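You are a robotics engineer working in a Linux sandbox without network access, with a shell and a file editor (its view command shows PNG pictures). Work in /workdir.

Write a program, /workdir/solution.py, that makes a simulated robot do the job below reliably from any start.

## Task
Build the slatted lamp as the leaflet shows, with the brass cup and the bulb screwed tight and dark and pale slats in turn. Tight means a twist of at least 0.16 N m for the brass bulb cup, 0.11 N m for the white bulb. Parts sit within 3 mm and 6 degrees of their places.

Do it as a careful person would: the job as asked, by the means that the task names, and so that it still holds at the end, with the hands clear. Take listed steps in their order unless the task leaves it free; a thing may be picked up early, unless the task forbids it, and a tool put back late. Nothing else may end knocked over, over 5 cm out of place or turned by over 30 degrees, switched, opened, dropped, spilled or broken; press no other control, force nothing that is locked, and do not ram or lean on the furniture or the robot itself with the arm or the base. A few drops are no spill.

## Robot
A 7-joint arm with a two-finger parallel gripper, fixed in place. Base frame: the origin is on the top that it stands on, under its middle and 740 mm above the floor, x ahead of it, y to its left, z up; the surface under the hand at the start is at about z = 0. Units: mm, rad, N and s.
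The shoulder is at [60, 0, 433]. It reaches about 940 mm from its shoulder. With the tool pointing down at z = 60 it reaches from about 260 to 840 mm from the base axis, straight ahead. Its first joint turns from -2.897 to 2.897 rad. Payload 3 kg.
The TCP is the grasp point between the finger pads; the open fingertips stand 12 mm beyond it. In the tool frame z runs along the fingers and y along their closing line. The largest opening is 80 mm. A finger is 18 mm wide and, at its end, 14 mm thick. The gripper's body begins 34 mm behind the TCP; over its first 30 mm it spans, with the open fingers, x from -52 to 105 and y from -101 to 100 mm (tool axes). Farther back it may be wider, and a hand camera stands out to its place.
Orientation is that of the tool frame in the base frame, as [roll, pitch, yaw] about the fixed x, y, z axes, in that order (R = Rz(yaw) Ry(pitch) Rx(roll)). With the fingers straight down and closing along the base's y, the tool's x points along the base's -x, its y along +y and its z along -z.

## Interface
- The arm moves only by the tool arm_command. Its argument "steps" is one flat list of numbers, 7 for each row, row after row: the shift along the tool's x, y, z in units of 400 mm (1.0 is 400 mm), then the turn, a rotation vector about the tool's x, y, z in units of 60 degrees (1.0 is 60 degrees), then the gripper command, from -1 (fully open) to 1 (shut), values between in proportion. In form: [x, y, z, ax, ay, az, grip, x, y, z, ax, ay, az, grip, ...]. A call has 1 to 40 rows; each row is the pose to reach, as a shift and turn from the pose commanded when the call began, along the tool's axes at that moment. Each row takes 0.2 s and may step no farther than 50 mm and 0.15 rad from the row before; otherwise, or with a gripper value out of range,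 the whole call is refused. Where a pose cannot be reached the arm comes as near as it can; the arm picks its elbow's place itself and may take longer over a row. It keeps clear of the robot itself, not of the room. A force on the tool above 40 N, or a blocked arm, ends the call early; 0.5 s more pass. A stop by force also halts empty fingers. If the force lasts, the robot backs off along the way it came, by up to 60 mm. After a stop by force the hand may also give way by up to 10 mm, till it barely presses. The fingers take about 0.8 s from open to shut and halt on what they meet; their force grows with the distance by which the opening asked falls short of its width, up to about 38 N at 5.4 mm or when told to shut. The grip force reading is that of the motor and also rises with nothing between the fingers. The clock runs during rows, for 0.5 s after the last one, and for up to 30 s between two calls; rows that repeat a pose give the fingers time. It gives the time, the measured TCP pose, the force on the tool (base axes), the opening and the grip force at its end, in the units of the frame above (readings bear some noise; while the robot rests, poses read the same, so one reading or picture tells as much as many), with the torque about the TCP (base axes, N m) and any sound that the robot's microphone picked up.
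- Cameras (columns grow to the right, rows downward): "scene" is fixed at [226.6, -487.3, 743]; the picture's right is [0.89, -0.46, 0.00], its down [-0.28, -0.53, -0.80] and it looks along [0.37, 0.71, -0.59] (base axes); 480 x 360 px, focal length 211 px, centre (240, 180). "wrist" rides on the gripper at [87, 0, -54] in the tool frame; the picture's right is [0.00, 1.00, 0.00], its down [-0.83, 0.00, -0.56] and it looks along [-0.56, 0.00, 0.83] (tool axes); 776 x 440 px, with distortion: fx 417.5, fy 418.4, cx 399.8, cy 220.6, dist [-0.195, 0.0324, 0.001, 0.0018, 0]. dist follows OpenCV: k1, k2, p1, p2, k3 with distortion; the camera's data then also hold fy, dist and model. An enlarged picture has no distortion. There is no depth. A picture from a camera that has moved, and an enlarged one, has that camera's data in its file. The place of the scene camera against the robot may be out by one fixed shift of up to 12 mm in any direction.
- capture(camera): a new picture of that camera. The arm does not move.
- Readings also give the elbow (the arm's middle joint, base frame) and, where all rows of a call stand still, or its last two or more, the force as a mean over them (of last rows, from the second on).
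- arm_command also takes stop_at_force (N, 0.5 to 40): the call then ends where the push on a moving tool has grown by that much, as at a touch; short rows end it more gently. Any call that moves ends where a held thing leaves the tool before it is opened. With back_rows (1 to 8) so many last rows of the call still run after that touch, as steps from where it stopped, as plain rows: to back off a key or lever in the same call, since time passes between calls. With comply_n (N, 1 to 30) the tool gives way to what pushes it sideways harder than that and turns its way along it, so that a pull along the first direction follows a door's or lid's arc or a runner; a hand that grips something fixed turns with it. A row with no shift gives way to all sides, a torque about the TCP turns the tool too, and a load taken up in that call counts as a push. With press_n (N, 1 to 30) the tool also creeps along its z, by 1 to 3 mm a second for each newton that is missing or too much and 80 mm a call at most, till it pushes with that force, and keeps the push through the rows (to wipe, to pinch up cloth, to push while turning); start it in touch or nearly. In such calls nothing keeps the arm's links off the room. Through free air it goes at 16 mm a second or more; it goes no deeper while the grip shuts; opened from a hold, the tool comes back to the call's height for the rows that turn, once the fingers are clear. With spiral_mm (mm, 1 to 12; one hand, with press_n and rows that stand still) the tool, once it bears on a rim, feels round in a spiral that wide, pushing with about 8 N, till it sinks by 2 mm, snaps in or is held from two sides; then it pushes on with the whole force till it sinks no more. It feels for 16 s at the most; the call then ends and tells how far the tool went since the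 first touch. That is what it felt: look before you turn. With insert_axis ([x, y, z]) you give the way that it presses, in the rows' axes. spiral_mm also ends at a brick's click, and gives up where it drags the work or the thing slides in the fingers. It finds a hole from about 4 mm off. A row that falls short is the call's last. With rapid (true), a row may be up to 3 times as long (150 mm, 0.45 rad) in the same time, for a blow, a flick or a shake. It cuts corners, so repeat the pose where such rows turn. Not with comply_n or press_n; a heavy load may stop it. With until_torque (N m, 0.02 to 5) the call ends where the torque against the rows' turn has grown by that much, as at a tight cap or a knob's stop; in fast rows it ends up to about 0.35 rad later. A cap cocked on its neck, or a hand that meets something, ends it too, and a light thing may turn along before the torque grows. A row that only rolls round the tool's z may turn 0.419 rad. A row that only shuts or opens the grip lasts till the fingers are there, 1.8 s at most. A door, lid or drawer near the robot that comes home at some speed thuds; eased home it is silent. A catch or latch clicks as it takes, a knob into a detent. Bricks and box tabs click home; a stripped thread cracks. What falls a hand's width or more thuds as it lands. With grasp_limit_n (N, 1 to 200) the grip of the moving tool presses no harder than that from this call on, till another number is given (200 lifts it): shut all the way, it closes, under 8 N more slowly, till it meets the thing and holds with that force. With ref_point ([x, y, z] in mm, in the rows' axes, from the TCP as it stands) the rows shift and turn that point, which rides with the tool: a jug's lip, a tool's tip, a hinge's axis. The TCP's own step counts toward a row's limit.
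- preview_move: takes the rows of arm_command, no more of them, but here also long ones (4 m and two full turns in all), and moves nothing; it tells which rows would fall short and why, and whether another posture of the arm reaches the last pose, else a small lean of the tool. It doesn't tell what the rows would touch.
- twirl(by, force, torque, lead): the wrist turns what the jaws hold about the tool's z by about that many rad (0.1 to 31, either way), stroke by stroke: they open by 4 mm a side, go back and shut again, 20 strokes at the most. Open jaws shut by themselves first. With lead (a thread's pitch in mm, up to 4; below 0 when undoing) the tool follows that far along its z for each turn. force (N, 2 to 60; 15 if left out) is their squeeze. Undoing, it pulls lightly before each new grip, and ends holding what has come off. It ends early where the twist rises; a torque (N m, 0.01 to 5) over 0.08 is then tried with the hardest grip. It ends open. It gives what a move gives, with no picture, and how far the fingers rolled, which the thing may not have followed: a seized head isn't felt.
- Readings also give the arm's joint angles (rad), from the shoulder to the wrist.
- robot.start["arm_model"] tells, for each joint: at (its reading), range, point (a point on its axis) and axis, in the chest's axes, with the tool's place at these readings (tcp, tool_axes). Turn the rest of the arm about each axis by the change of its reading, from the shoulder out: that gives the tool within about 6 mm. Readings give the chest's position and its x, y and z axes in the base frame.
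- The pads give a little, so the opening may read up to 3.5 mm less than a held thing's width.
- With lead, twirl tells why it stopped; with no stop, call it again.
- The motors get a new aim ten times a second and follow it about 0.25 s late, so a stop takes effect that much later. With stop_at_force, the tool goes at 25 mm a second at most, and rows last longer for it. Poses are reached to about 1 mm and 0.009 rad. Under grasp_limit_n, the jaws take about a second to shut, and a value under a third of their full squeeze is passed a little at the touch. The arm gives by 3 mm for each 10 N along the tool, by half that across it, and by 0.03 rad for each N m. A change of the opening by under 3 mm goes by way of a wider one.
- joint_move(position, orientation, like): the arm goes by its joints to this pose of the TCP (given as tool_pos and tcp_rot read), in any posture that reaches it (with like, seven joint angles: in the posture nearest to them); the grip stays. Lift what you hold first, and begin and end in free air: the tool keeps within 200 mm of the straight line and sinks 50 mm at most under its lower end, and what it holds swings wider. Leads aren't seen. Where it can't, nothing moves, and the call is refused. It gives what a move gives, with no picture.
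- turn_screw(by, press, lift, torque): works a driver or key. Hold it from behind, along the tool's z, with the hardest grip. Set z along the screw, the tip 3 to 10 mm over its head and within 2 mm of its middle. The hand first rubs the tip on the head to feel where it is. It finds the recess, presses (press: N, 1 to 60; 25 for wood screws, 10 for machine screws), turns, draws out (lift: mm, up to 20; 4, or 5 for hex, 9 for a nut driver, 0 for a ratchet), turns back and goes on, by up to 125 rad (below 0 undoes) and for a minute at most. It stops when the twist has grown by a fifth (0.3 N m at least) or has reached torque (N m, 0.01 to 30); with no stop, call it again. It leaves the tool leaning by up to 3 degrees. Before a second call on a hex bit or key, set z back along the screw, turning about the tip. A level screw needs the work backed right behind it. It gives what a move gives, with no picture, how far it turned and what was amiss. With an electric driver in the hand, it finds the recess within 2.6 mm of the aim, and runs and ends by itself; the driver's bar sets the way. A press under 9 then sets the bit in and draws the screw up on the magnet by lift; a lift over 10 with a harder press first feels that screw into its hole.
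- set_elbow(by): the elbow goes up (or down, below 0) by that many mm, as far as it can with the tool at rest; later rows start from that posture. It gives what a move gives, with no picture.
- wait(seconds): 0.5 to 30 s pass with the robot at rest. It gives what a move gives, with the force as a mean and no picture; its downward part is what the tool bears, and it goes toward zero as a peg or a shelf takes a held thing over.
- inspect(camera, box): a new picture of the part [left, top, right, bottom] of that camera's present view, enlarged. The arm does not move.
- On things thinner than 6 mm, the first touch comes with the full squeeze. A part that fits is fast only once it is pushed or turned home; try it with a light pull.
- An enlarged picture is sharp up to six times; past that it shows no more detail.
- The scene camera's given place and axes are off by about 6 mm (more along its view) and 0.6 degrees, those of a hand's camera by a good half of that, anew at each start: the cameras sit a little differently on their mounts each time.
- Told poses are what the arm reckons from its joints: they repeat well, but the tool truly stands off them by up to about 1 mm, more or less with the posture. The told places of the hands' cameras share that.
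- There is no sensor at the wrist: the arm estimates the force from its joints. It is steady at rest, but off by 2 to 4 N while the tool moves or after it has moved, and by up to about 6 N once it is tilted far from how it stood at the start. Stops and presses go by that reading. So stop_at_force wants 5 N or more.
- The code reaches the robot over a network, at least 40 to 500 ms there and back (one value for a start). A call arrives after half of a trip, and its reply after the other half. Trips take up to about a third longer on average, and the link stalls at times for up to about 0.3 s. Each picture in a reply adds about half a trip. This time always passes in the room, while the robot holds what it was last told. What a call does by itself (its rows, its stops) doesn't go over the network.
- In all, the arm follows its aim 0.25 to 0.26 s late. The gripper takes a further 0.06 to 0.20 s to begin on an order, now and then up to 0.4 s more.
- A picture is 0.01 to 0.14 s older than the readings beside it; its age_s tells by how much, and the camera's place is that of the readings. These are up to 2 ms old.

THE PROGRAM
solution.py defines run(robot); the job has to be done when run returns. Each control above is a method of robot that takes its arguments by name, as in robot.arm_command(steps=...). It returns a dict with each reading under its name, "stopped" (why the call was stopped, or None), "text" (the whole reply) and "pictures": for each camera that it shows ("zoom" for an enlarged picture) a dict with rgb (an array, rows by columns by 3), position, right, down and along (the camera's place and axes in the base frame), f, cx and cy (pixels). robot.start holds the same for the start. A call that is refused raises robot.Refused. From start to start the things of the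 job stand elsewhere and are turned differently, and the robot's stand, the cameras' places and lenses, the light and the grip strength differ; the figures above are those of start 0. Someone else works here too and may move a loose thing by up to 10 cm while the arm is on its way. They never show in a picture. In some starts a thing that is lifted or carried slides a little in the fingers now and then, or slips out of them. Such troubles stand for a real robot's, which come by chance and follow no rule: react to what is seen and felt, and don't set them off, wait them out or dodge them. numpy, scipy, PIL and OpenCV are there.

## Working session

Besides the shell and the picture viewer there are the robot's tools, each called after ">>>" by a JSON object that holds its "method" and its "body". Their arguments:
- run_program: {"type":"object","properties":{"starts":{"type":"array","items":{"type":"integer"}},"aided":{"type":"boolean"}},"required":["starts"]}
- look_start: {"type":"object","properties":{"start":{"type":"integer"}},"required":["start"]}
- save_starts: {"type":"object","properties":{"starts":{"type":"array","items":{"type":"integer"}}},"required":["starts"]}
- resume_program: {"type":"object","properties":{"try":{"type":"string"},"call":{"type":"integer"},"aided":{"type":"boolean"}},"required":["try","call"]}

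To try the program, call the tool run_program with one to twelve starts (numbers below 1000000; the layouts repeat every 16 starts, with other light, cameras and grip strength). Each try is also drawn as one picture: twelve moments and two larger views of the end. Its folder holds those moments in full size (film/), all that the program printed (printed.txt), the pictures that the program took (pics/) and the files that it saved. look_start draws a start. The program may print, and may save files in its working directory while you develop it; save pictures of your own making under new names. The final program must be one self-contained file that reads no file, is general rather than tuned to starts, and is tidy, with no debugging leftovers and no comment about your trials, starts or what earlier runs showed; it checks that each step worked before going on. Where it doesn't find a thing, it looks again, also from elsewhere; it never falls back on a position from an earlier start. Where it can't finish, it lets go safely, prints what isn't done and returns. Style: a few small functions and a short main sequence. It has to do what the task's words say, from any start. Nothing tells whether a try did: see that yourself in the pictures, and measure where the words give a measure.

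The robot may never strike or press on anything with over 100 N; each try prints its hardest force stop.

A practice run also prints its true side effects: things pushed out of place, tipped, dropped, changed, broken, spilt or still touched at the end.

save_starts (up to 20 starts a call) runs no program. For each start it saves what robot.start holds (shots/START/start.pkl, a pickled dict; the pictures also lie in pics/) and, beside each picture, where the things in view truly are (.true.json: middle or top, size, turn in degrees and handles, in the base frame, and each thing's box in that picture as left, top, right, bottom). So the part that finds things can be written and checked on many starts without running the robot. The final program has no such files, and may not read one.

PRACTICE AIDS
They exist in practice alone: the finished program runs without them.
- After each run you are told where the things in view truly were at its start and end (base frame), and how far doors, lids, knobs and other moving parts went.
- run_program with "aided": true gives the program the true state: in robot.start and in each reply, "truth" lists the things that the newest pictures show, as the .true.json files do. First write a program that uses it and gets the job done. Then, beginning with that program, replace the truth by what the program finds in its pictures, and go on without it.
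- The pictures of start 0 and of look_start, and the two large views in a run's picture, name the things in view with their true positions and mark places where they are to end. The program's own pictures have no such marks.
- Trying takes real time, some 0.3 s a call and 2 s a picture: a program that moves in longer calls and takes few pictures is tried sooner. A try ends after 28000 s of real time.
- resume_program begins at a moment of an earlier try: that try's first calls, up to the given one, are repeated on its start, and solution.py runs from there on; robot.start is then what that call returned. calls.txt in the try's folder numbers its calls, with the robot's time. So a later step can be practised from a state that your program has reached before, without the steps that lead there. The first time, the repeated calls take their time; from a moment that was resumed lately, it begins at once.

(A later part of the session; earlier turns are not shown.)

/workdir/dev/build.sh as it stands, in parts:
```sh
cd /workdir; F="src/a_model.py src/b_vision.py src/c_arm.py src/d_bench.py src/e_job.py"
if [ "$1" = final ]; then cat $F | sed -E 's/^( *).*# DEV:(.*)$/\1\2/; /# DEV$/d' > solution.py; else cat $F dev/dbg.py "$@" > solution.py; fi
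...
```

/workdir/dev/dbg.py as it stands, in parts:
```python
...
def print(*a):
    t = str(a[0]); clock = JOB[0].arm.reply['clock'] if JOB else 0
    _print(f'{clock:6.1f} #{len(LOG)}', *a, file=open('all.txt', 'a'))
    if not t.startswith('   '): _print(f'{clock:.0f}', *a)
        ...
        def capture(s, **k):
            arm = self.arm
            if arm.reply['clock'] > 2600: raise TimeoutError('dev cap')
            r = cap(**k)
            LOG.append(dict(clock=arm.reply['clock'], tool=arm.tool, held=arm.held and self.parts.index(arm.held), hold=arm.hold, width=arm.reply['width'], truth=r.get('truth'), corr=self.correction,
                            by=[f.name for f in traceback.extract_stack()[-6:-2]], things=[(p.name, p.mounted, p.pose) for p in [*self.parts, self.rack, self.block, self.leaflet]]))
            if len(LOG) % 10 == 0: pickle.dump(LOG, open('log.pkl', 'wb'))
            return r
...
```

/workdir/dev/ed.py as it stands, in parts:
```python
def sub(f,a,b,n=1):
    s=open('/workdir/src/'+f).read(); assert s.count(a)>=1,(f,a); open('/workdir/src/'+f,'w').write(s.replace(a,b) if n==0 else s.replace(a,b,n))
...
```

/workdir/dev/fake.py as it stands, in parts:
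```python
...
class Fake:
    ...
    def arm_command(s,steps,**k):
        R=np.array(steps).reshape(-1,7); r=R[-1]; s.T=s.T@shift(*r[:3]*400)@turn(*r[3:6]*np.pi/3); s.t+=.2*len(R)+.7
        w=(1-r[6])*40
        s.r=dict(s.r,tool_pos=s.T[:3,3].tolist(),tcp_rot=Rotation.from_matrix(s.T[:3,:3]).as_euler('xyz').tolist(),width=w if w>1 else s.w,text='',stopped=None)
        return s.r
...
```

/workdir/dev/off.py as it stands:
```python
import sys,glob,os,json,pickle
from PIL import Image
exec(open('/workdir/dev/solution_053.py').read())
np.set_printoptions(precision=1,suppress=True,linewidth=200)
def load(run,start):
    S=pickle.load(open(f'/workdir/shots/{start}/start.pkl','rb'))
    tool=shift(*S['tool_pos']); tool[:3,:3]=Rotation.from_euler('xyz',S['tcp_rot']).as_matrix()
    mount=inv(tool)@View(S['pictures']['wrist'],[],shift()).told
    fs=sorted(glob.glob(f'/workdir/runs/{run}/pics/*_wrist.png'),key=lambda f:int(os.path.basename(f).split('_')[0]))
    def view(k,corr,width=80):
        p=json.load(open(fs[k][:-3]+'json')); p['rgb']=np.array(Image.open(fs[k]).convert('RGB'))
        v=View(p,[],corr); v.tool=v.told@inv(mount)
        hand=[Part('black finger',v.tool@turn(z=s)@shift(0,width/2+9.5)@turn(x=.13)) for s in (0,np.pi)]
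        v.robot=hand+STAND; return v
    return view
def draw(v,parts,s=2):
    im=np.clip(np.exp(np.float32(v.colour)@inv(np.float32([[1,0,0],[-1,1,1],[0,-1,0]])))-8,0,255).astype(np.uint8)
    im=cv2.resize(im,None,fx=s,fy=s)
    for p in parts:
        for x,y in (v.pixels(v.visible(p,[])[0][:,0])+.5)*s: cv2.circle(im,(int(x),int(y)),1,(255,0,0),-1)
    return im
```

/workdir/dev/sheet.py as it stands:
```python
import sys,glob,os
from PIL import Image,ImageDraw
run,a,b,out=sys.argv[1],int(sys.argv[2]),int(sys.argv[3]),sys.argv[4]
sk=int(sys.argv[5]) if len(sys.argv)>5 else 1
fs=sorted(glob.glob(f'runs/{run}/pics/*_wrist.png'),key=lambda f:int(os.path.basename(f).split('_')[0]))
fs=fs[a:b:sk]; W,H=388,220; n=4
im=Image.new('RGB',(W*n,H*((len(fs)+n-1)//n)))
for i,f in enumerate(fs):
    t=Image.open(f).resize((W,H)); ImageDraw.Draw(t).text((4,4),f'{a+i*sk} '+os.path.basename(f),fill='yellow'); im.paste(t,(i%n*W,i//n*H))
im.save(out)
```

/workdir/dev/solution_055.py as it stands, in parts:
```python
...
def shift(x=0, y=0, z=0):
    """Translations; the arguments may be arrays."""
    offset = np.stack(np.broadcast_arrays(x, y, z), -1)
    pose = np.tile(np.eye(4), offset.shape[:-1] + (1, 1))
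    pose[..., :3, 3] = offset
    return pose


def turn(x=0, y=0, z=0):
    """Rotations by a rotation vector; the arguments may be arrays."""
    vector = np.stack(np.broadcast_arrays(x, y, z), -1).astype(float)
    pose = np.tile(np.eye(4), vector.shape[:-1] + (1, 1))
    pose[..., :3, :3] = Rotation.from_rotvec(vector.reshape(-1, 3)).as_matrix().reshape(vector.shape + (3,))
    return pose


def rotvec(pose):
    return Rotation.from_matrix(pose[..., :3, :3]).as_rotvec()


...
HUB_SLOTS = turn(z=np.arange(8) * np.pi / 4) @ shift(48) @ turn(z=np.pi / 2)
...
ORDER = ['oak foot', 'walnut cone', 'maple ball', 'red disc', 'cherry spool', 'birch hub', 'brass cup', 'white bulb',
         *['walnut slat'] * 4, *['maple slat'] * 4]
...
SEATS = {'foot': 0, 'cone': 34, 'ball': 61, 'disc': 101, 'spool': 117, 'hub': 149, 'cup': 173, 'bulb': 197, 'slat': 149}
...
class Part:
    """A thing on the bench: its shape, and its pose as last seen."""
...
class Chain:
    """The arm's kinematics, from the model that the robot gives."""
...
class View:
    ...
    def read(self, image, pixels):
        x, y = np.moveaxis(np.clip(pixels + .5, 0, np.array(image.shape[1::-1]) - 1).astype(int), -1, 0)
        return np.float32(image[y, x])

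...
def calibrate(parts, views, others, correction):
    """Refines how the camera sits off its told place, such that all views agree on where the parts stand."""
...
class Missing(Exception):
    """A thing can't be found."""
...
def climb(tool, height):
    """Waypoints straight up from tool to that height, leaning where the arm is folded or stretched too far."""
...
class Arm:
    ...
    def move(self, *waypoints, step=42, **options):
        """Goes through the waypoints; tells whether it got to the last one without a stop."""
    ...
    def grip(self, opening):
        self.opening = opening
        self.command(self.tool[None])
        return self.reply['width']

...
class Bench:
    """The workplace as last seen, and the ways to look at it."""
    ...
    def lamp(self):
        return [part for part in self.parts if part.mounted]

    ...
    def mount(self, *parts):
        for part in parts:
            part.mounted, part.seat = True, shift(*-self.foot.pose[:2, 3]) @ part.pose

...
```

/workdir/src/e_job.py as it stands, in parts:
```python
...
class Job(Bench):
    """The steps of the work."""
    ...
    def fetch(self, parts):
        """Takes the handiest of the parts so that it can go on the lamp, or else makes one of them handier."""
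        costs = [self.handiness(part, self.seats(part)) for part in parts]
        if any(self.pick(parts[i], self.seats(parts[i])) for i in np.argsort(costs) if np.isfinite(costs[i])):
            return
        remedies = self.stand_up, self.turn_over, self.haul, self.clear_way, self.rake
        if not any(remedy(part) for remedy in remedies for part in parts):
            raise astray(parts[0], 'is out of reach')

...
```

View /workdir/runs/055_start316/film.png

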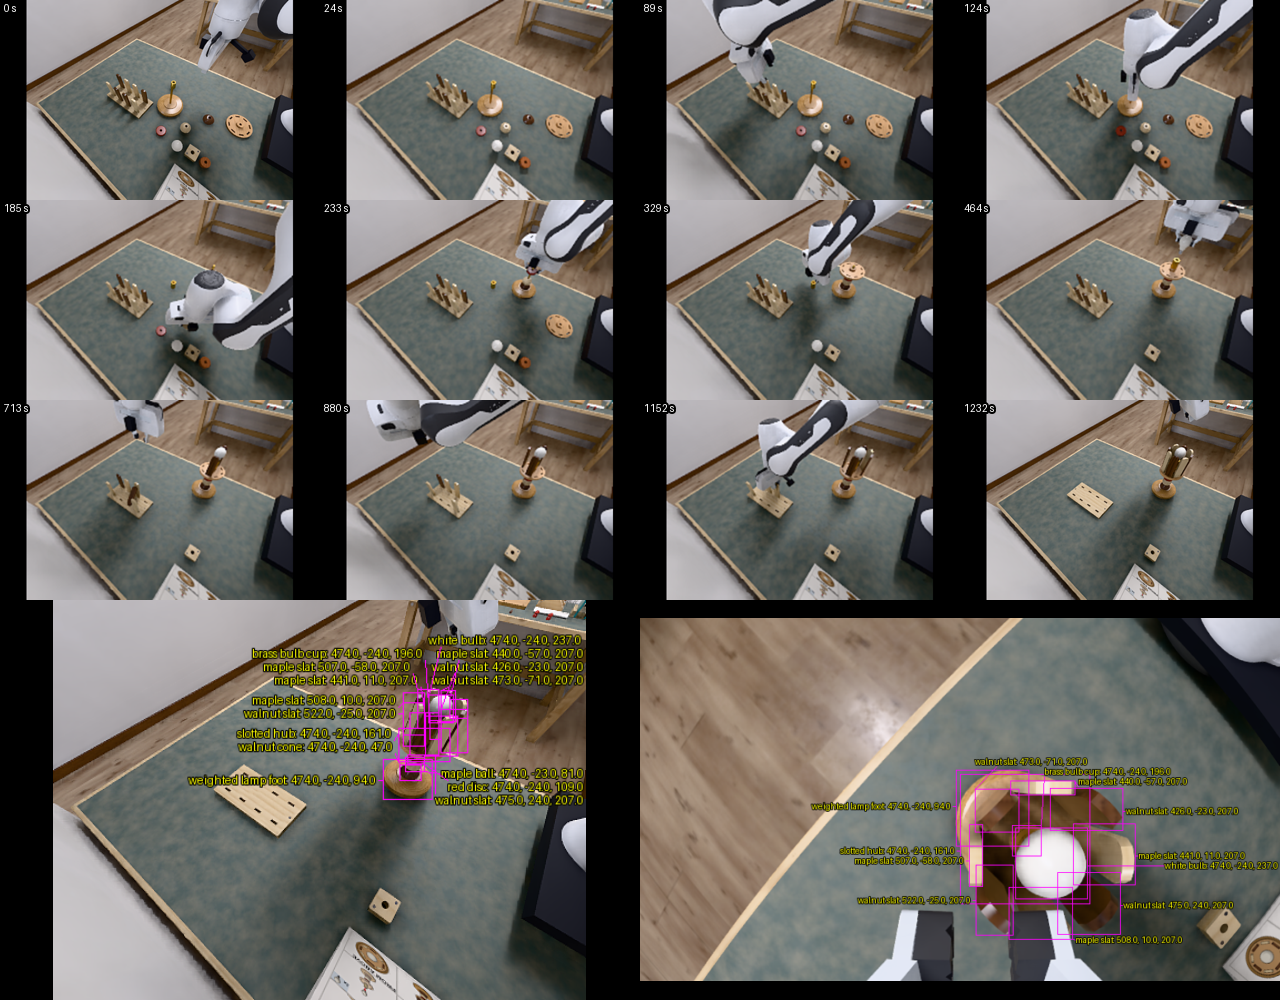

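View /workdir/runs/055_start317/film.png

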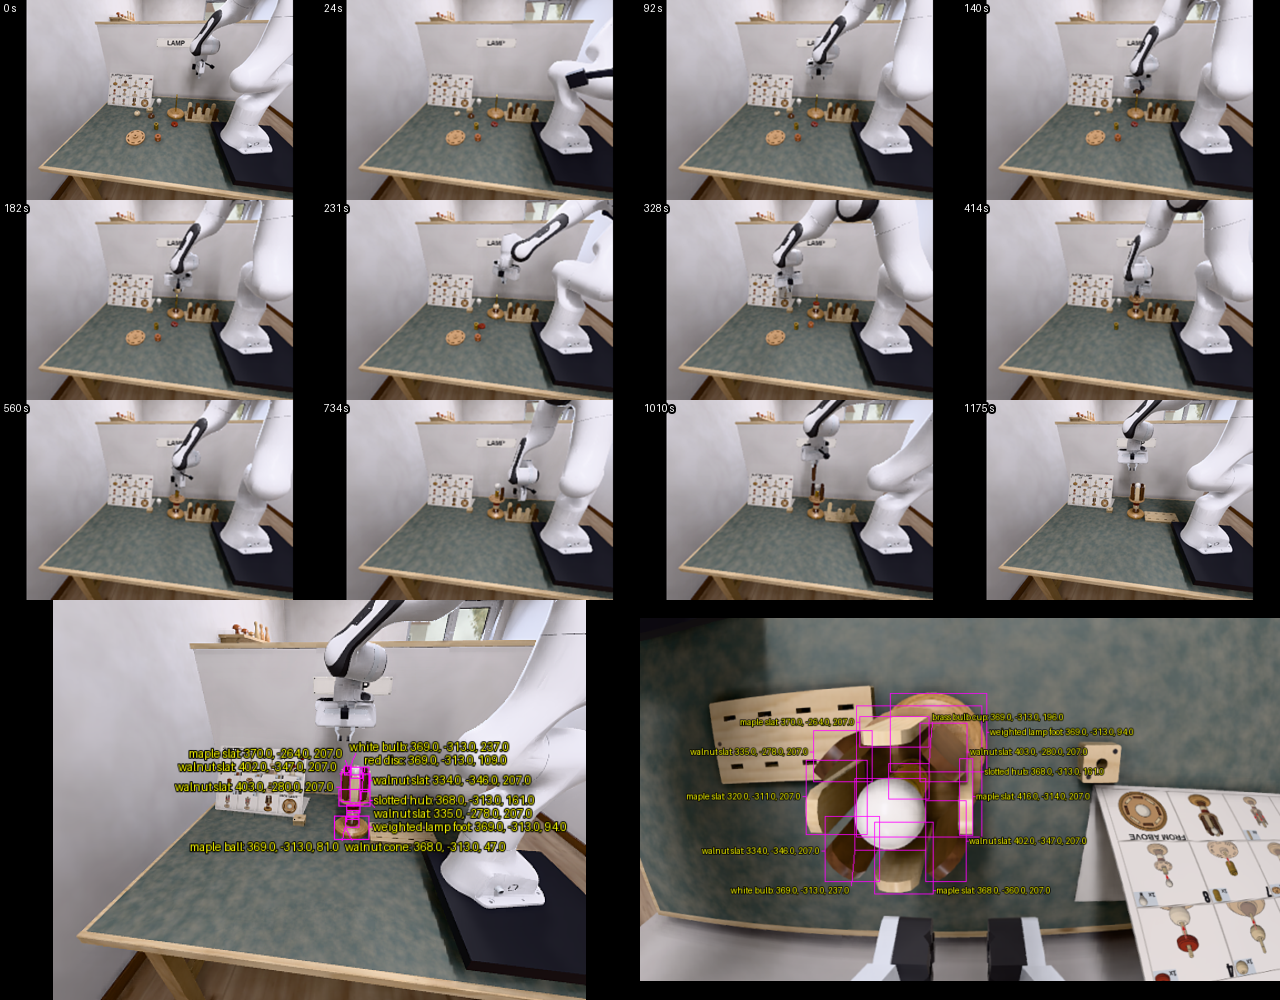

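```bash
cd /workdir; ls runs/055_start316/pics | grep png | tr '\n' ' ' | sed 's/_wrist.png//g'; python3 dev/sheet.py 055_start316 62 110 /tmp/s316.png 2; sed -n 285,520p runs/055_start316/calls.txt | awk '{printf "%s:%s:%s ", $1,$2,substr($4,1,3)}' | fold -w 220 | head -30
```

```text
000_scene.png 000 006 010 015 019 022 029 033 037 040 046 049 053 057 073 085 093 096 101 105 110 118 120 123 126 131 139 141 147 150 155 162 164 168 171 176 184 186 190 193 198 205 207 212 216 226 230 238 240 245 248 257 263 271 274 277 283 286 289 292 296 301 308 310 317 322 331 333 339 348 353 356 359 362 371 380 382 389 402 411 414 417 421 435 443 446 451 455 467 476 480 483 487 501 509 512 516 520 537 545 548 552 557 562 572 574 581 586 594 596 603 608 616 618 624 628 635 637 642 647 656 658 663 285:673.5:arm 286:675.9:arm 287:676.9:arm 288:677.9:arm 289:679.0:pre 290:683.8:arm 291:684.6:arm 292:684.7:cap 293:686.3:arm 294:686.5:cap 295:687.7:arm 296:688.5:arm 297:691.8:arm 298:693.0:arm 299:694.0:arm 300:694.1:
cap 301:696.7:arm 302:697.8:pre 303:698.6:arm 304:699.9:pre 305:701.0:arm 306:701.7:pre 307:706.3:arm 308:708.1:arm 309:708.2:cap 310:709.4:arm 311:710.2:pre 312:713.2:arm 313:713.3:cap 314:714.0:pre 315:717.0:arm 316:71
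7.0:cap 317:717.8:pre 318:721.0:arm 319:721.1:cap 320:722.0:pre 321:724.6:arm 322:724.8:cap 323:735.8:arm 324:737.1:set 325:738.1:pre 326:738.9:arm 327:740.2:pre 328:741.5:arm 329:742.5:pre 330:746.1:arm 331:746.2:cap 33
2:747.1:arm 333:749.5:arm 334:750.5:arm 335:751.5:arm 336:752.3:pre 337:756.9:arm 338:758.5:arm 339:758.6:cap 340:760.2:arm 341:760.2:cap 342:761.4:arm 343:762.2:arm 344:763.0:arm 345:766.5:arm 346:767.5:arm 347:768.5:ar
m 348:768.5:cap 349:770.3:arm 350:771.5:pre 351:772.3:arm 352:773.2:pre 353:775.1:arm 354:776.0:pre 355:776.8:arm 356:777.6:pre 357:791.3:arm 358:791.9:pre 359:796.0:arm 360:796.1:cap 361:797.0:arm 362:799.4:arm 363:800.
6:arm 364:802.0:arm 365:803.1:arm 366:804.9:set 367:805.5:pre 368:808.3:arm 369:808.4:cap 370:809.1:pre 371:812.1:arm 372:812.2:cap 373:813.2:pre 374:817.2:arm 375:817.3:cap 376:818.3:pre 377:822.9:arm 378:826.5:arm 379:
826.6:cap 380:831.0:arm 381:832.3:set 382:833.7:pre 383:834.5:arm 384:835.4:pre 385:837.4:arm 386:838.3:pre 387:839.1:arm 388:840.1:pre 389:854.4:arm 390:855.3:pre 391:858.2:arm 392:858.3:cap 393:859.3:arm 394:861.7:arm 
395:862.9:arm 396:864.2:arm 397:865.2:arm 398:866.2:pre 399:870.0:arm 400:870.1:cap 401:870.8:pre 402:873.8:arm 403:873.9:cap 404:875.4:set 405:876.0:pre 406:880.0:arm 407:880.1:cap 408:881.5:pre 409:886.1:arm 410:890.5:
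arm 411:890.6:cap 412:895.1:arm 413:896.2:pre 414:897.0:arm 415:898.2:pre 416:900.8:arm 417:901.8:pre 418:902.6:arm 419:903.5:pre 420:917.0:arm 421:917.9:pre 422:920.9:arm 423:921.0:cap 424:921.9:arm 425:924.3:arm 426:92
5.3:arm 427:926.6:arm 428:927.8:arm 429:928.4:pre 430:931.2:arm 431:931.3:cap 432:932.8:set 433:933.5:pre 434:936.5:arm 435:936.6:cap 436:937.6:pre 437:941.6:arm 438:941.7:cap 439:942.6:pre 440:947.2:arm 441:950.8:arm 44
2:950.9:cap 443:955.2:arm 444:956.5:set 445:957.4:pre 446:958.2:arm 447:959.0:pre 448:960.9:arm 449:961.8:pre 450:962.6:arm 451:963.5:pre 452:976.7:arm 453:977.3:pre 454:980.3:arm 455:980.4:cap 456:981.3:arm 457:983.8:ar
m 458:985.0:arm 459:986.4:arm 460:987.4:arm 461:988.0:pre 462:991.2:arm 463:991.3:cap 464:992.2:pre 465:995.2:arm 466:995.3:cap 467:996.8:set 468:997.5:pre 469:1001.5:arm 470:1001.6:cap 471:1002.6:pre 472:1007.2:arm 473:
1010.8:arm 474:1010.9:cap 475:1014.1:arm 476:1015.0:pre 477:1015.8:arm 478:1016.6:pre 479:1018.4:arm 480:1019.2:pre 481:1020.0:arm 482:1020.9:pre 483:1021.9:arm 484:1022.7:pre 485:1023.5:arm 486:1024.3:pre 487:1036.5:arm
 488:1037.3:pre 489:1040.2:arm 490:1040.3:cap 491:1041.3:arm 492:1043.6:arm 493:1044.8:arm 494:1046.2:arm 495:1047.2:arm 496:1048.0:pre 497:1050.8:arm 498:1050.9:cap 499:1051.5:pre 500:1054.6:arm 501:1054.7:cap 502:1056.
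3:set 503:1057.0:pre 504:1061.0:arm 505:1061.1:cap 506:1062.0:pre 507:1062.7:pre 508:1067.3:arm 509:1070.1:arm 510:1070.2:cap 511:1073.0:arm 512:1073.7:pre 513:1078.3:arm 514:1081.5:arm 515:1081.6:cap 516:1082.5:arm 517:
1084.9:arm 518:1085.9:arm 519:1087.1:arm 520:1088.6:set 
```

View /tmp/s316.png

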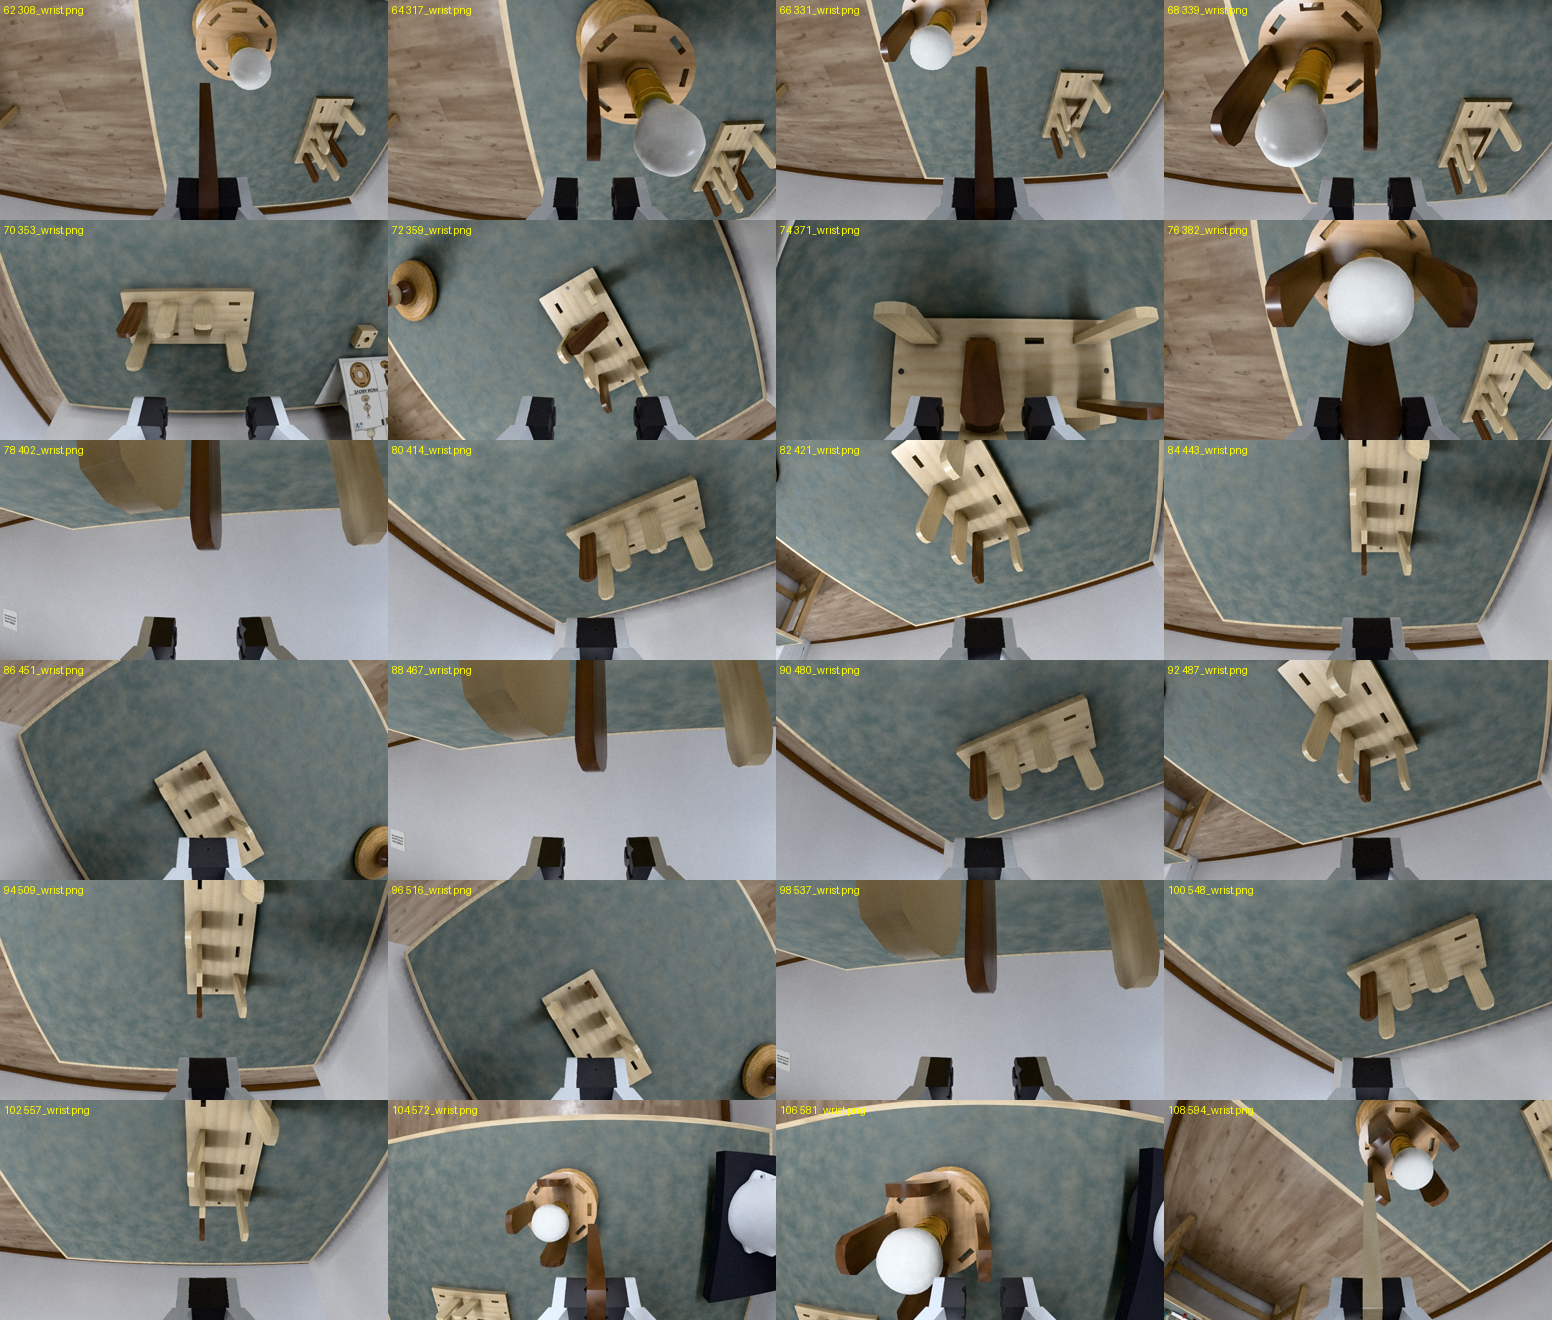

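```bash
cd /workdir; grep -n "pick\|left\|stop\|look\|slid" runs/045_start268/all.txt | tail -42 | cut -c1-230; for f in 402 435 467 501 537 562 572; do cat runs/055_start316/pics/${f}_wrist.json | cut -c1-170; echo; done
```

```text
126: 571.1 #60    stop stopped in row 9: touch; the commanded pose now lies on the row's line None False [476.2, -24.2, 267.3] tilt 0 [-0.9, -1.0, 0.8] 
135: 688.1 #64    look walnut slat 0.98 [ 0.1 -0.3 -0. ]
136: 693.1 #64    pick walnut slat True reach 680 tilt 0 w 7.5 44.3 q [ 0.4  0.9 -0.   1.6  0.   0.6  0.4]
139: 699.3 #65 slid walnut slat [0.33, 0.46, 0.3, 0.56, 0.61, 0.13] [  1.6   0.6 -18.5] [ 0.  -0.4 -0. ]
148: 706.6 #67    stop stopped in row 10: touch; the commanded pose now lies on the row's lin None False [468.4, 22.3, 274.6] tilt 0 [-0.3, -1.2, 0.2] 
154: 714.7 #68    stop stopped in row 10: touch; the commanded pose now lies on the row's lin None False [468.3, 22.9, 274.3] tilt 0 [0.9, -0.8, 0.4] 
160: 720.2 #69    stop stopped in row 7: touch; the commanded pose now lies on the row's line None False [470.6, 23.5, 285.7] tilt 0 [-0.2, 0.1, 0.2] 
166: 725.6 #70    stop stopped in row 7: touch; the commanded pose now lies on the row's line None False [466.6, 23.1, 285.6] tilt 0 [0.9, -0.6, -0.4] 
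172: 733.1 #71    stop stopped in row 7: touch; the commanded pose now lies on the row's line None False [469.0, 24.7, 285.6] tilt 1 [0.3, -0.1, 0.9] 
182: 740.4 #73    stop stopped in row 7: touch; the commanded pose now lies on the row's line None False [468.9, 21.7, 285.0] tilt 0 [0.0, 0.1, 0.0] 
192: 750.0 #75    stop stopped in row 10: touch; the commanded pose now lies on the row's lin None False [472.5, 23.3, 274.5] tilt 0 [1.0, -1.4, 1.0] 
196: 761.6 #77    look walnut slat 1.0 [-1.4 -0.  -0.1]
197: 766.4 #77    pick walnut slat True reach 762 tilt 0 w 7.5 43.9 q [ 0.4  1.1 -0.   1.1  0.   0.9  0.4]
205: 783.9 #79    stop stopped in row 10: touch; the commanded pose now lies on the row's lin None False [481.8, -72.0, 255.3] tilt 0 [0.2, -0.7, 1.1] 
209: 796.0 #81    look walnut slat 0.98 [ 0.5 -0.1 -0. ]
210: 800.9 #81    pick walnut slat True reach 818 tilt 8 w 7.5 43.8 q [ 0.4  1.4 -0.   0.7 -0.   1.   0.4]
218: 817.5 #83    stop stopped in row 10: touch; the commanded pose now lies on the row's lin None False [522.9, -17.2, 257.3] tilt 8 [1.5, -0.1, 1.9] 
222: 827.1 #85    look walnut slat 0.99 [-0.4  0.1 -0. ]
223: 832.0 #85    pick walnut slat True reach 850 tilt 24 w 7.5 43.8 q [ 0.3  1.4  0.1  0.8 -0.4  0.6 -2.6]
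224: 833.2 #85 the walnut slat has left the fingers
225: 834.1 #85 stop stopped in row 2: the held thing left the tool; the commanded pose is  None False [871.0, 254.8, 161.6] tilt 24 [2.1, -2.0, -0.1] [0.272, 1.216, 0.073, 0.949, -0.326, 0.59, -2.615]
227: 858.6 #89    pick walnut slat False reach 736 tilt 14 w 18.0 0.1 q [ 0.9  0.7 -0.5  1.5  0.1  0.8  1. ]
228: 863.9 #89    pick walnut slat False reach 736 tilt 14 w 18.0 0.2 q [ 0.9  0.7 -0.5  1.5  0.1  0.8  1. ]
229: 863.9 #89    pick walnut slat False reach 736 tilt 14 w 18.0 0.2 q [ 0.9  0.7 -0.5  1.5  0.1  0.8  1. ]
230: 885.6 #90    look walnut slat 0.86 [-0.2  0.2  0.2]
232: 892.0 #90 stop stopped in row 2: the held thing left the tool; the commanded pose is  None False [870.9, 257.0, 166.0] tilt 48 [-0.3, -1.3, -1.9] [0.794, 1.382, -0.777, 1.018, -0.068, 0.496, 1.316]
233: 892.0 #90 the walnut slat has left the fingers
235: 925.9 #95    look walnut slat 0.97 [-0.3  0.2 -0. ]
236: 931.0 #95    pick walnut slat True reach 849 tilt 24 w 7.5 43.6 q [ 0.1  1.4  0.4  0.8 -0.8  0.7 -2.5]
244: 944.5 #97    stop stopped in row 9: touch; the commanded pose now lies on the row's line None False [427.9, -30.8, 257.9] tilt 24 [-0.7, -0.9, 1.3] 
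248: 959.4 #99    look maple slat 0.92 [ 0.  -0.4 -0. ]
249: 964.7 #99    pick maple slat True reach 710 tilt 0 w 7.5 43.8 q [ 0.2  1.   0.4  1.4 -0.5  0.8  0.7]
261: 982.0 #102    stop stopped in row 9: touch; the commanded pose now lies on the row's line None False [447.4, -62.6, 255.8] tilt 0 [-0.8, -0.9, -1.1] 
265: 993.6 #104    look maple slat 0.86 [ 0.1 -0.3 -0. ]
266: 998.6 #104    pick maple slat True reach 737 tilt 0 w 7.5 43.7 q [ 0.1  1.1  0.3  1.3 -0.4  0.8  0.5]
278:1012.6 #107    stop stopped in row 9: touch; the commanded pose now lies on the row's line None False [505.2, 13.6, 255.9] tilt 0 [0.0, -1.9, 1.9] 
282:1023.3 #109    look maple slat 0.85 [-0.  -0.3 -0. ]
283:1028.2 #109    pick maple slat True reach 792 tilt 0 w 7.5 44.2 q [ 0.2  1.3  0.3  0.7 -0.3  1.1  0.4]
295:1046.3 #112    stop stopped in row 9: touch; the commanded pose now lies on the row's line None False [437.0, 4.3, 255.9] tilt 0 [0.6, 0.4, 0.9] 
299:1059.4 #114    look maple slat 0.91 [ 0.8  0.2 -0. ]
300:1064.2 #114    pick maple slat True reach 874 tilt 40 w 7.6 43.9 q [ 0.3  1.5  0.1  0.7 -0.8  0.4 -2.2]
308:1080.7 #116    stop stopped in row 10: touch; the commanded pose now lies on the row's lin None False [513.4, -53.4, 258.7] tilt 40 [-1.1, -1.6, 0.4] 
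{"position": [775.6, 279.8, 135.4], "right": [0.2617, 0.9652, -0.0002], "down": [0.1339, -0.0361, 0.9903], "along": [0.9558, -0.2592, -0.1387], "f": 417.5, "cx": 399.8, "

{"position": [776.4, 283.7, 135.9], "right": [0.2911, 0.9566, 0.0115], "down": [0.1252, -0.05, 0.9908], "along": [0.9484, -0.287, -0.1343], "f": 417.5, "cx": 399.8, "cy":

{"position": [775.5, 281.3, 134.5], "right": [0.2577, 0.9662, 0.005], "down": [0.1277, -0.0393, 0.991], "along": [0.9577, -0.2547, -0.1336], "f": 417.5, "cx": 399.8, "cy"

{"position": [775.3, 284.4, 135.7], "right": [0.2833, 0.959, 0.0073], "down": [0.1316, -0.0465, 0.9902], "along": [0.95, -0.2797, -0.1393], "f": 417.5, "cx": 399.8, "cy":

{"position": [774.6, 280.3, 135.2], "right": [0.2492, 0.9685, -0.0018], "down": [0.1382, -0.0337, 0.9898], "along": [0.9586, -0.2469, -0.1423], "f": 417.5, "cx": 399.8, "

{"position": [927.3, 255.4, 244.7], "right": [0.0004, -1.0, -0.0083], "down": [-0.9846, -0.0019, 0.1751], "along": [-0.1751, 0.0081, -0.9845], "f": 417.5, "cx": 399.8, "c

{"position": [425.6, -78.8, 497.6], "right": [-0.9998, 0.0195, 0.0069], "down": [0.0204, 0.9845, 0.1742], "along": [-0.0034, 0.1743, -0.9846], "f": 417.5, "cx": 399.8, "c
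```

```bash
cd /workdir; cat dev/plan.py; grep -h "pick.*slat" runs/045*/all.txt runs/050*/all.txt | awk '{for(i=1;i<=NF;i++) if($i=="tilt") t=$(i+1); for(i=1;i<=NF;i++) if($i=="reach") r=$(i+1); if (t>20) print r,t}' | sort -n | tr '\n' ';'
```

```text
# offline: what does fetch() do from a logged state?  plan.py RUN:n:part ...
import sys; args=sys.argv[1:]; __name__='x'
exec(open('/workdir/dev/fake.py').read().replace("src=re.sub(r'.*# DEV\\n','',src)", "src=re.sub(r'(?m)^(?! *print..rake).*# DEV\\n','',src)"))
np.set_printoptions(precision=1,suppress=True,linewidth=200)
for a in args:
    run,n,k=a.split(':'); l=pickle.load(open(f'/workdir/runs/{run}/log.pkl','rb'))[int(n)]
    f=Fake(0); j=Job(f)
    for p,(nm,m,P) in zip([*j.parts,j.rack,j.block,j.leaflet],l['things']): p.pose=P; p.mounted=p.done=m
    j.mount(*j.lamp()); f.T=from_polar(to_polar(l['tool'])[0],400,420); f.arm_command([0]*6+[-1]); j.arm.reply=f.r
    part=j.parts[int(k)] if k.isdigit() else [p for p in j.slats if not p.mounted and abs(p.pose[2,2])<.95][0]
    print(a,part.name,part.centre,round(np.degrees(tilt(part.pose@DOWN))),'rack frame',apply(inv(j.rack.pose),part.centre[None])[0],len(j.hooks(part)),flush=True)
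    for i in range(3):
        t=time.time()
        try: j.fetch([part])
        except Mishap as e: print('  !',e); break
        finally: print('   ',round(time.time()-t),f.log,part.centre,round(np.degrees(tilt(part.pose@DOWN))),flush=True); f.log.clear()
        if j.arm.held: break
165 32;167 40;193 32;200 32;201 32;213 32;217 48;228 32;230 32;238 24;486 40;610 48;611 24;693 48;849 24;850 24;874 40;
```

```bash
cd /workdir; cat > solution.py <<'E'
import numpy as np
from scipy.spatial.transform import Rotation as R
def run(robot):
    r=robot.wait(seconds=.5)
    def show(t): print(t,r['tool_pos'],np.round(r['tcp_rot'],3),'w',r['width'],r['grip_force'],'F',r['wrist_force'],r['stopped'],np.round(r['joint angles'],2),r['elbow'], 'reach' in r['text'])
    show('start'); robot.capture(camera='wrist'); robot.capture(camera='scene')
    for dz in (2,2,2,2,2,3,3,10,20):
        M=R.from_euler('xyz',r['tcp_rot']).as_matrix()
        r=robot.arm_command(steps=[*(M.T@[0,0,dz]/400),0,0,0,1]); show(dz)
        if dz>=3: robot.capture(camera='wrist')
E
```

```text
(no output)
```

>>> {"method": "resume_program", "body": {"try": "055_start316", "call": 363}}

```text
start 316: the program ran to its end; ended at 812 s after 16 calls; force stops 0; side effects: none; picture: runs/056_start316/film.png
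truly, at the start (base frame, mm): weighted lamp foot middle [571.0, 189.0, 94.0], turned 0.0 degrees; walnut cone middle [367.0, 141.0, 14.0], turned -125.0 degrees; maple ball middle [439.0, 255.0, 20.0], turned -156.0 degrees; red disc middle [526.0, 334.0, 8.0], turned -1.0 degrees; cherry spool middle [301.0, 338.0, 16.0], turned 97.0 degrees; slotted hub middle [234.0, 84.0, 12.0], turned -64.0 degrees; walnut slat middle [690.0, 255.0, 62.0], turned 0.0 degrees; maple slat middle [810.0, 255.0, 62.0], turned 0.0 degrees; walnut slat middle [750.0, 325.0, 62.0], turned 0.0 degrees; maple slat middle [750.0, 255.0, 62.0], turned 0.0 degrees; walnut slat middle [870.0, 255.0, 62.0], turned 0.0 degrees; maple slat middle [690.0, 325.0, 62.0], turned 0.0 degrees; walnut slat middle [810.0, 325.0, 62.0], turned 0.0 degrees; maple slat middle [870.0, 325.0, 62.0], turned 0.0 degrees; brass bulb cup middle [632.0, 65.0, 24.0], turned 83.0 degrees; white bulb middle [426.0, 359.0, 40.0], turned -109.0 degrees
truly, at the end (base frame, mm): weighted lamp foot middle [474.0, -24.0, 94.0], turned -2.0 degrees; walnut cone middle [474.0, -24.0, 47.0], turned -148.0 degrees; maple ball middle [474.0, -23.0, 81.0], turned 162.0 degrees; red disc middle [474.0, -24.0, 109.0], turned -37.0 degrees; slotted hub middle [474.0, -24.0, 161.0], turned -91.0 degrees; maple slat middle [810.0, 255.0, 62.0], turned 0.0 degrees; walnut slat middle [870.0, 255.0, 62.0], turned 0.0 degrees; maple slat middle [690.0, 325.0, 62.0], turned 0.0 degrees; maple slat middle [870.0, 325.0, 62.0], turned 0.0 degrees
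start [868.2, 255.4, 118.1] [3.141 0.838 2.901] w 9.7 21.3 F [-0.3, 1.5, 1.6] None [ 0.76  1.44 -0.73  1.09  0.06  0.16  1.02] [330.8, 181.9, 414.0] False
2 [867.9, 255.4, 118.4] [-3.138  0.834  2.903] w 9.7 21.2 F [0.5, 1.6, -2.9] None [ 0.76  1.44 -0.73  1.09  0.06  0.17  1.02] [330.8, 181.9, 414.0] False
2 [868.2, 255.5, 119.4] [-3.14   0.834  2.901] w 9.7 21.2 F [0.0, 1.5, -7.5] None [ 0.76  1.43 -0.72  1.09  0.06  0.17  1.01] [331.0, 181.1, 415.0] False
2 [868.2, 255.4, 125.6] [3.14  0.839 2.896] w 8.7 20.7 F [-0.6, 0.6, 3.1] None [ 0.77  1.42 -0.73  1.11  0.06  0.16  1.02] [330.0, 184.0, 419.2] False
2 [867.2, 255.2, 125.2] [3.141 0.838 2.897] w 8.9 20.9 F [-0.1, 1.7, 2.1] None [ 0.77  1.42 -0.73  1.12  0.06  0.16  1.01] [328.9, 184.0, 420.1] False
2 [867.6, 254.8, 125.2] [-3.142  0.836  2.897] w 8.9 21.0 F [-0.6, 1.9, -1.4] None [ 0.77  1.42 -0.72  1.12  0.06  0.17  1.01] [329.9, 184.2, 419.9] False
3 [869.1, 255.3, 131.6] [3.14  0.836 2.89 ] w 8.0 20.9 F [-1.8, -0.4, -2.1] None [ 0.77  1.41 -0.73  1.12  0.06  0.18  1.01] [329.9, 184.0, 424.2] False
3 [868.6, 255.4, 134.7] [3.142 0.836 2.887] w 0.0 14.8 F [-2.1, -0.4, -1.1] stopped in row 1: the held thing left the tool; the commanded pose is now the measured one [ 0.78  1.4  -0.73  1.13  0.06  0.18  1.01] [329.0, 186.0, 426.9] False
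10 [868.7, 255.3, 135.4] [3.142 0.836 2.887] w 0.0 14.8 F [-2.0, 0.7, -2.2] stopped in row 1: the held thing left the tool; the commanded pose is now the measured one [ 0.77  1.4  -0.73  1.13  0.06  0.18  1.01] [329.0, 186.0, 426.9] False
20 [868.1, 254.5, 154.1] [-3.14   0.834  2.887] w 0.0 15.2 F [-1.5, 3.3, -1.6] None [ 0.78  1.35 -0.72  1.18  0.05  0.18  0.99] [325.9, 189.0, 443.1] False
```

```bash
cd /workdir; cp dev/solution_055.py solution.py; cp -r src dev/src_055; grep -H "^ *[0-9.]* #[0-9]* rough" runs/045*/all.txt runs/050*/all.txt | cut -c1-150
python3 - <<'E'
exec(open('dev/ed.py').read())
sub('e_job.py',"""        remedies = self.stand_up, self.turn_over, self.haul, self.clear_way, self.rake
        if not any""","""        remedies = [self.stand_up, self.turn_over, self.haul, self.clear_way, self.rake]
        if all(not part.round and part.pose[2, 2] > .95 for part in parts):   # a rough grip is too weak for a slot
            remedies = [self.stand_up, self.clear_way, self.haul]
        if not any""")
E
cat > /tmp/t.py <<'E'
import base64
exec(open('/workdir/dev/off.py').read())
view=load('055_start316',309)
P=dict(zip(ORDER,[(571,189),(367,141),(439,255),(526,334),(301,338),(234,84),(632,65),(426,359)]))
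rounds=[Part(n,shift(*xy)) for n,xy in P.items()]
rounds[5].pose=rounds[5].pose@turn(z=np.radians(-64))
vs=[view(k,shift()) for k in range(0,14)]
corr=calibrate(rounds,vs,[],shift()); corr=calibrate(rounds,vs,rounds,corr)
print(corr[:3,3],np.degrees(rotvec(corr))*100,[p.pose[:2,3] for p in rounds])
T=pickle.load(open('/workdir/runs/045_start268/log.pkl','rb'))[84]['things']
for n,m,p in T: print(n,m,p[:3,3])
foot=shift(474,-24); hub=foot@shift(z=149)@turn(z=np.radians(-1)); slots=list((hub@HUB_SLOTS)[[0,2,6]]); out=[]
for n,m,p in T:
    kind=n.split()[1]
    if m: p=hub if kind=='hub' else slots.pop() if kind=='slat' else foot@shift(z=SEATS[kind])
    out.append((n,m,p.tolist()))
S=pickle.load(open('/workdir/shots/0/start.pkl','rb'))
blob=base64.b64encode(pickle.dumps((out,corr.tolist(),{k:S[k] for k in ('arm_model','chest position')}))).decode()
open('/workdir/dev/res.py','w').write(f'''
import base64
_things,_corr,_model=pickle.loads(base64.b64decode("{blob}"))
_chain=Chain.__init__
Chain.__init__=lambda s,start:_chain(s,_model)
def survey(self):
    self.arm.reply=self.robot.wait(seconds=.5); self.arm.grip(22); self.arm.move(shift(z=45)@self.arm.tool); self.arm.move(*climb(self.arm.tool,225))
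    for p,(n,m,P) in zip([*self.parts,self.rack,self.block,self.leaflet],_things): p.pose=np.array(P); p.mounted=p.done=m
    self.mount(*self.lamp()); self.correction=np.array(_corr)
    [p for p in self.slats if not p.done][0].lost=True
Bench.survey=survey
_step=Job.step; _n=[0]
def step(self):
    _n[0]+=1
    if _n[0]>6 or sum(p.done for p in self.slats)>3: raise Missing('harness end')
    _step(self)
Job.step=step
''')
E
python3 /tmp/t.py && bash dev/build.sh dev/res.py
```

```text
runs/045_start264/all.txt: 949.1 #77 rough walnut slat False reach 329 tilt 16 w 49.8 0.1 q [-2.   0.5  1.1  2.6  2.3 -0.3 -3.4]
runs/045_start264/all.txt: 949.1 #77 rough walnut slat False reach 329 tilt 16 w 49.8 0.1 q [-2.   0.5  1.1  2.6  2.3 -0.3 -3.4]
runs/045_start268/all.txt: 890.6 #90 rough walnut slat True reach 850 tilt 48 w 13.8 44.3 q [ 0.8  1.5 -0.8  0.9 -0.1  0.5  1.3]
runs/050_start275/all.txt: 386.6 #28 rough red disc False reach 396 tilt 14 w 60.2 0.0 q [ 1.1  0.  -0.3  2.6 -0.1  0.8 -3.3]
runs/050_start275/all.txt: 386.6 #28 rough red disc False reach 396 tilt 14 w 60.2 0.0 q [ 1.1  0.  -0.3  2.6 -0.1  0.8 -3.3]
runs/050_start276/all.txt: 455.0 #49 rough brass cup True reach 476 tilt 0 w 29.4 42.0 q [ 1.5  0.8 -0.1  2.3  0.6  0.1 -1.1]
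runs/050_start278/all.txt:1048.2 #102 rough walnut slat True reach 342 tilt 1 w 29.5 21.0 q [ 0.2  0.7  0.   2.7 -0.  -0.2 -0.6]
runs/050_start278/all.txt:1113.7 #107 rough walnut slat True reach 637 tilt 1 w 29.0 21.1 q [ 0.1  1.   0.   1.7 -0.1  0.4  0.2]
[-3.3 -2.1  3. ] [ 10.  -14.1 -12.4] [array([571.3, 189.9]), array([367. , 141.5]), array([438.8, 255.8]), array([526.1, 334.8]), array([301. , 338.8]), array([233.3,  84.9]), array([631.4,  65.7]), array([425.9, 360. ])]
oak foot True [475.5 -23.5   0. ]
walnut cone True [476.6 -23.3  34. ]
maple ball True [475.7 -23.6  61. ]
red disc True [476.2 -23.7 101. ]
cherry spool True [475.7 -23.5 117. ]
birch hub True [474.9 -23.7 149. ]
brass cup True [475.  -23.5 173. ]
white bulb True [475.4 -23.5 197. ]
walnut slat False [870.7 255.1   5. ]
walnut slat True [481.8 -71.7 149. ]
walnut slat True [468.2  23.6 149. ]
walnut slat True [522.4 -17.3 149. ]
maple slat False [870.7 325.1   5. ]
maple slat False [750.7 255.1   5. ]
maple slat False [810.7 255.1   5. ]
maple slat False [690.7 325.1   5. ]
wooden rack False [780.7 290.1   0. ]
maple block False [360.7 335.    0. ]
white leaflet False [178.1 414.5   4.6]
1664 solution.py
```

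>>> {"method": "resume_program", "body": {"try": "055_start316", "call": 363}}

```text
start 316: the program ran to its end; ended at 878 s after 56 calls; force stops 0; side effects: none; picture: runs/057_start316/film.png
truly, at the start (base frame, mm): weighted lamp foot middle [571.0, 189.0, 94.0], turned 0.0 degrees; walnut cone middle [367.0, 141.0, 14.0], turned -125.0 degrees; maple ball middle [439.0, 255.0, 20.0], turned -156.0 degrees; red disc middle [526.0, 334.0, 8.0], turned -1.0 degrees; cherry spool middle [301.0, 338.0, 16.0], turned 97.0 degrees; slotted hub middle [234.0, 84.0, 12.0], turned -64.0 degrees; walnut slat middle [690.0, 255.0, 62.0], turned 0.0 degrees; maple slat middle [810.0, 255.0, 62.0], turned 0.0 degrees; walnut slat middle [750.0, 325.0, 62.0], turned 0.0 degrees; maple slat middle [750.0, 255.0, 62.0], turned 0.0 degrees; walnut slat middle [870.0, 255.0, 62.0], turned 0.0 degrees; maple slat middle [690.0, 325.0, 62.0], turned 0.0 degrees; walnut slat middle [810.0, 325.0, 62.0], turned 0.0 degrees; maple slat middle [870.0, 325.0, 62.0], turned 0.0 degrees; brass bulb cup middle [632.0, 65.0, 24.0], turned 83.0 degrees; white bulb middle [426.0, 359.0, 40.0], turned -109.0 degrees
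truly, at the end (base frame, mm): weighted lamp foot middle [474.0, -24.0, 94.0], turned -2.0 degrees; walnut cone middle [474.0, -24.0, 47.0], turned -148.0 degrees; maple ball middle [474.0, -23.0, 81.0], turned 162.0 degrees; red disc middle [474.0, -24.0, 109.0], turned -37.0 degrees; slotted hub middle [474.0, -24.0, 161.0], turned -91.0 degrees; walnut slat middle [473.0, -71.0, 207.0], turned -1.0 degrees; maple slat middle [810.0, 255.0, 62.0], turned 0.0 degrees; walnut slat middle [522.0, -25.0, 207.0], turned 89.0 degrees; maple slat middle [750.0, 248.0, 62.0], turned 0.0 degrees; walnut slat middle [426.0, -22.0, 207.0], turned -91.0 degrees; maple slat middle [690.0, 325.0, 62.0], turned 0.0 degrees; walnut slat middle [475.0, 24.0, 207.0], turned -1.0 degrees; maple slat middle [870.0, 325.0, 62.0], turned 0.0 degrees; brass bulb cup middle [474.0, -24.0, 196.0], turned 64.0 degrees; white bulb middle [474.0, -24.0, 237.0], turned -153.0 degrees
828 the maple slat is not where it was
877 harness end
878 Not in place: maple slat, maple slat, maple slat, maple slat
```

```bash
cd /workdir; cut -c1-220 $(ls -d runs/05[7-9]_start316 | tail -1)/all.txt
```

```text
 828.4 #4    locate walnut slat 0.197 (array([869.5, 255.8,   4.7]), 0)
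 828.4 #4 the maple slat is not where it was
 845.8 #8    locate maple slat 0.09 (array([749.9, 256.1,   4.8]), 8)
 852.3 #9    look walnut slat 0.95 [-0.3  0.3 -0. ]
 856.9 #9    pick walnut slat True reach 849 tilt 24 w 7.8 21.0 q [ 0.1  1.4  0.5  0.8 -0.9  0.7 -2.4]
 865.7 #10    lamp 0.92 [-0.4  0.5]
 865.7 #10    base 0.91 [-0.  0.  0.]
 865.7 #10    hand walnut slat [1.0, 0.65, 0.55, 0.54, 0.18, 0.28] [-1.   0.5 -0.1] [-0.3  0.   0. ]
 867.4 #11    lamp 0.94 [0.3 0.2]
 867.4 #11    base 0.96 [0. 0. 0.]
 867.4 #11    hand walnut slat [1.0, 0.65] [-0.9  0.4 -0.2] [-0.2  0.   0. ]
 867.4 #11    aim [-1.3  0.3 38.8]
 868.6 #12    lamp 0.94 [-0.2  0.1]
 868.6 #12    base 0.95 [0. 0. 0.]
 868.6 #12    hand walnut slat [0.81, 0.46] [-1.1  0.6 -0.1] [-0.3  0.  -0. ]
 868.6 #12    aim [ 1.4 -0.4 40.8]
 874.7 #12    stop stopped in row 13: touch; the commanded pose now lies on the row's lin None False [427.0, -21.0, 258.0] tilt 24 [0.6, 1.5, 0.0] 
 874.7 #12    lower (0, 0) 0.4 [0.6, 1.5, 0.0]
 876.7 #13    lamp 0.96 [ 0.6 -0.5]
 876.7 #13    seat walnut slat 0.96 [-0.1  0.2  0.6]
 876.7 #13 harness end
 878.2 #13 Not in place: maple slat, maple slat, maple slat, maple slat
```

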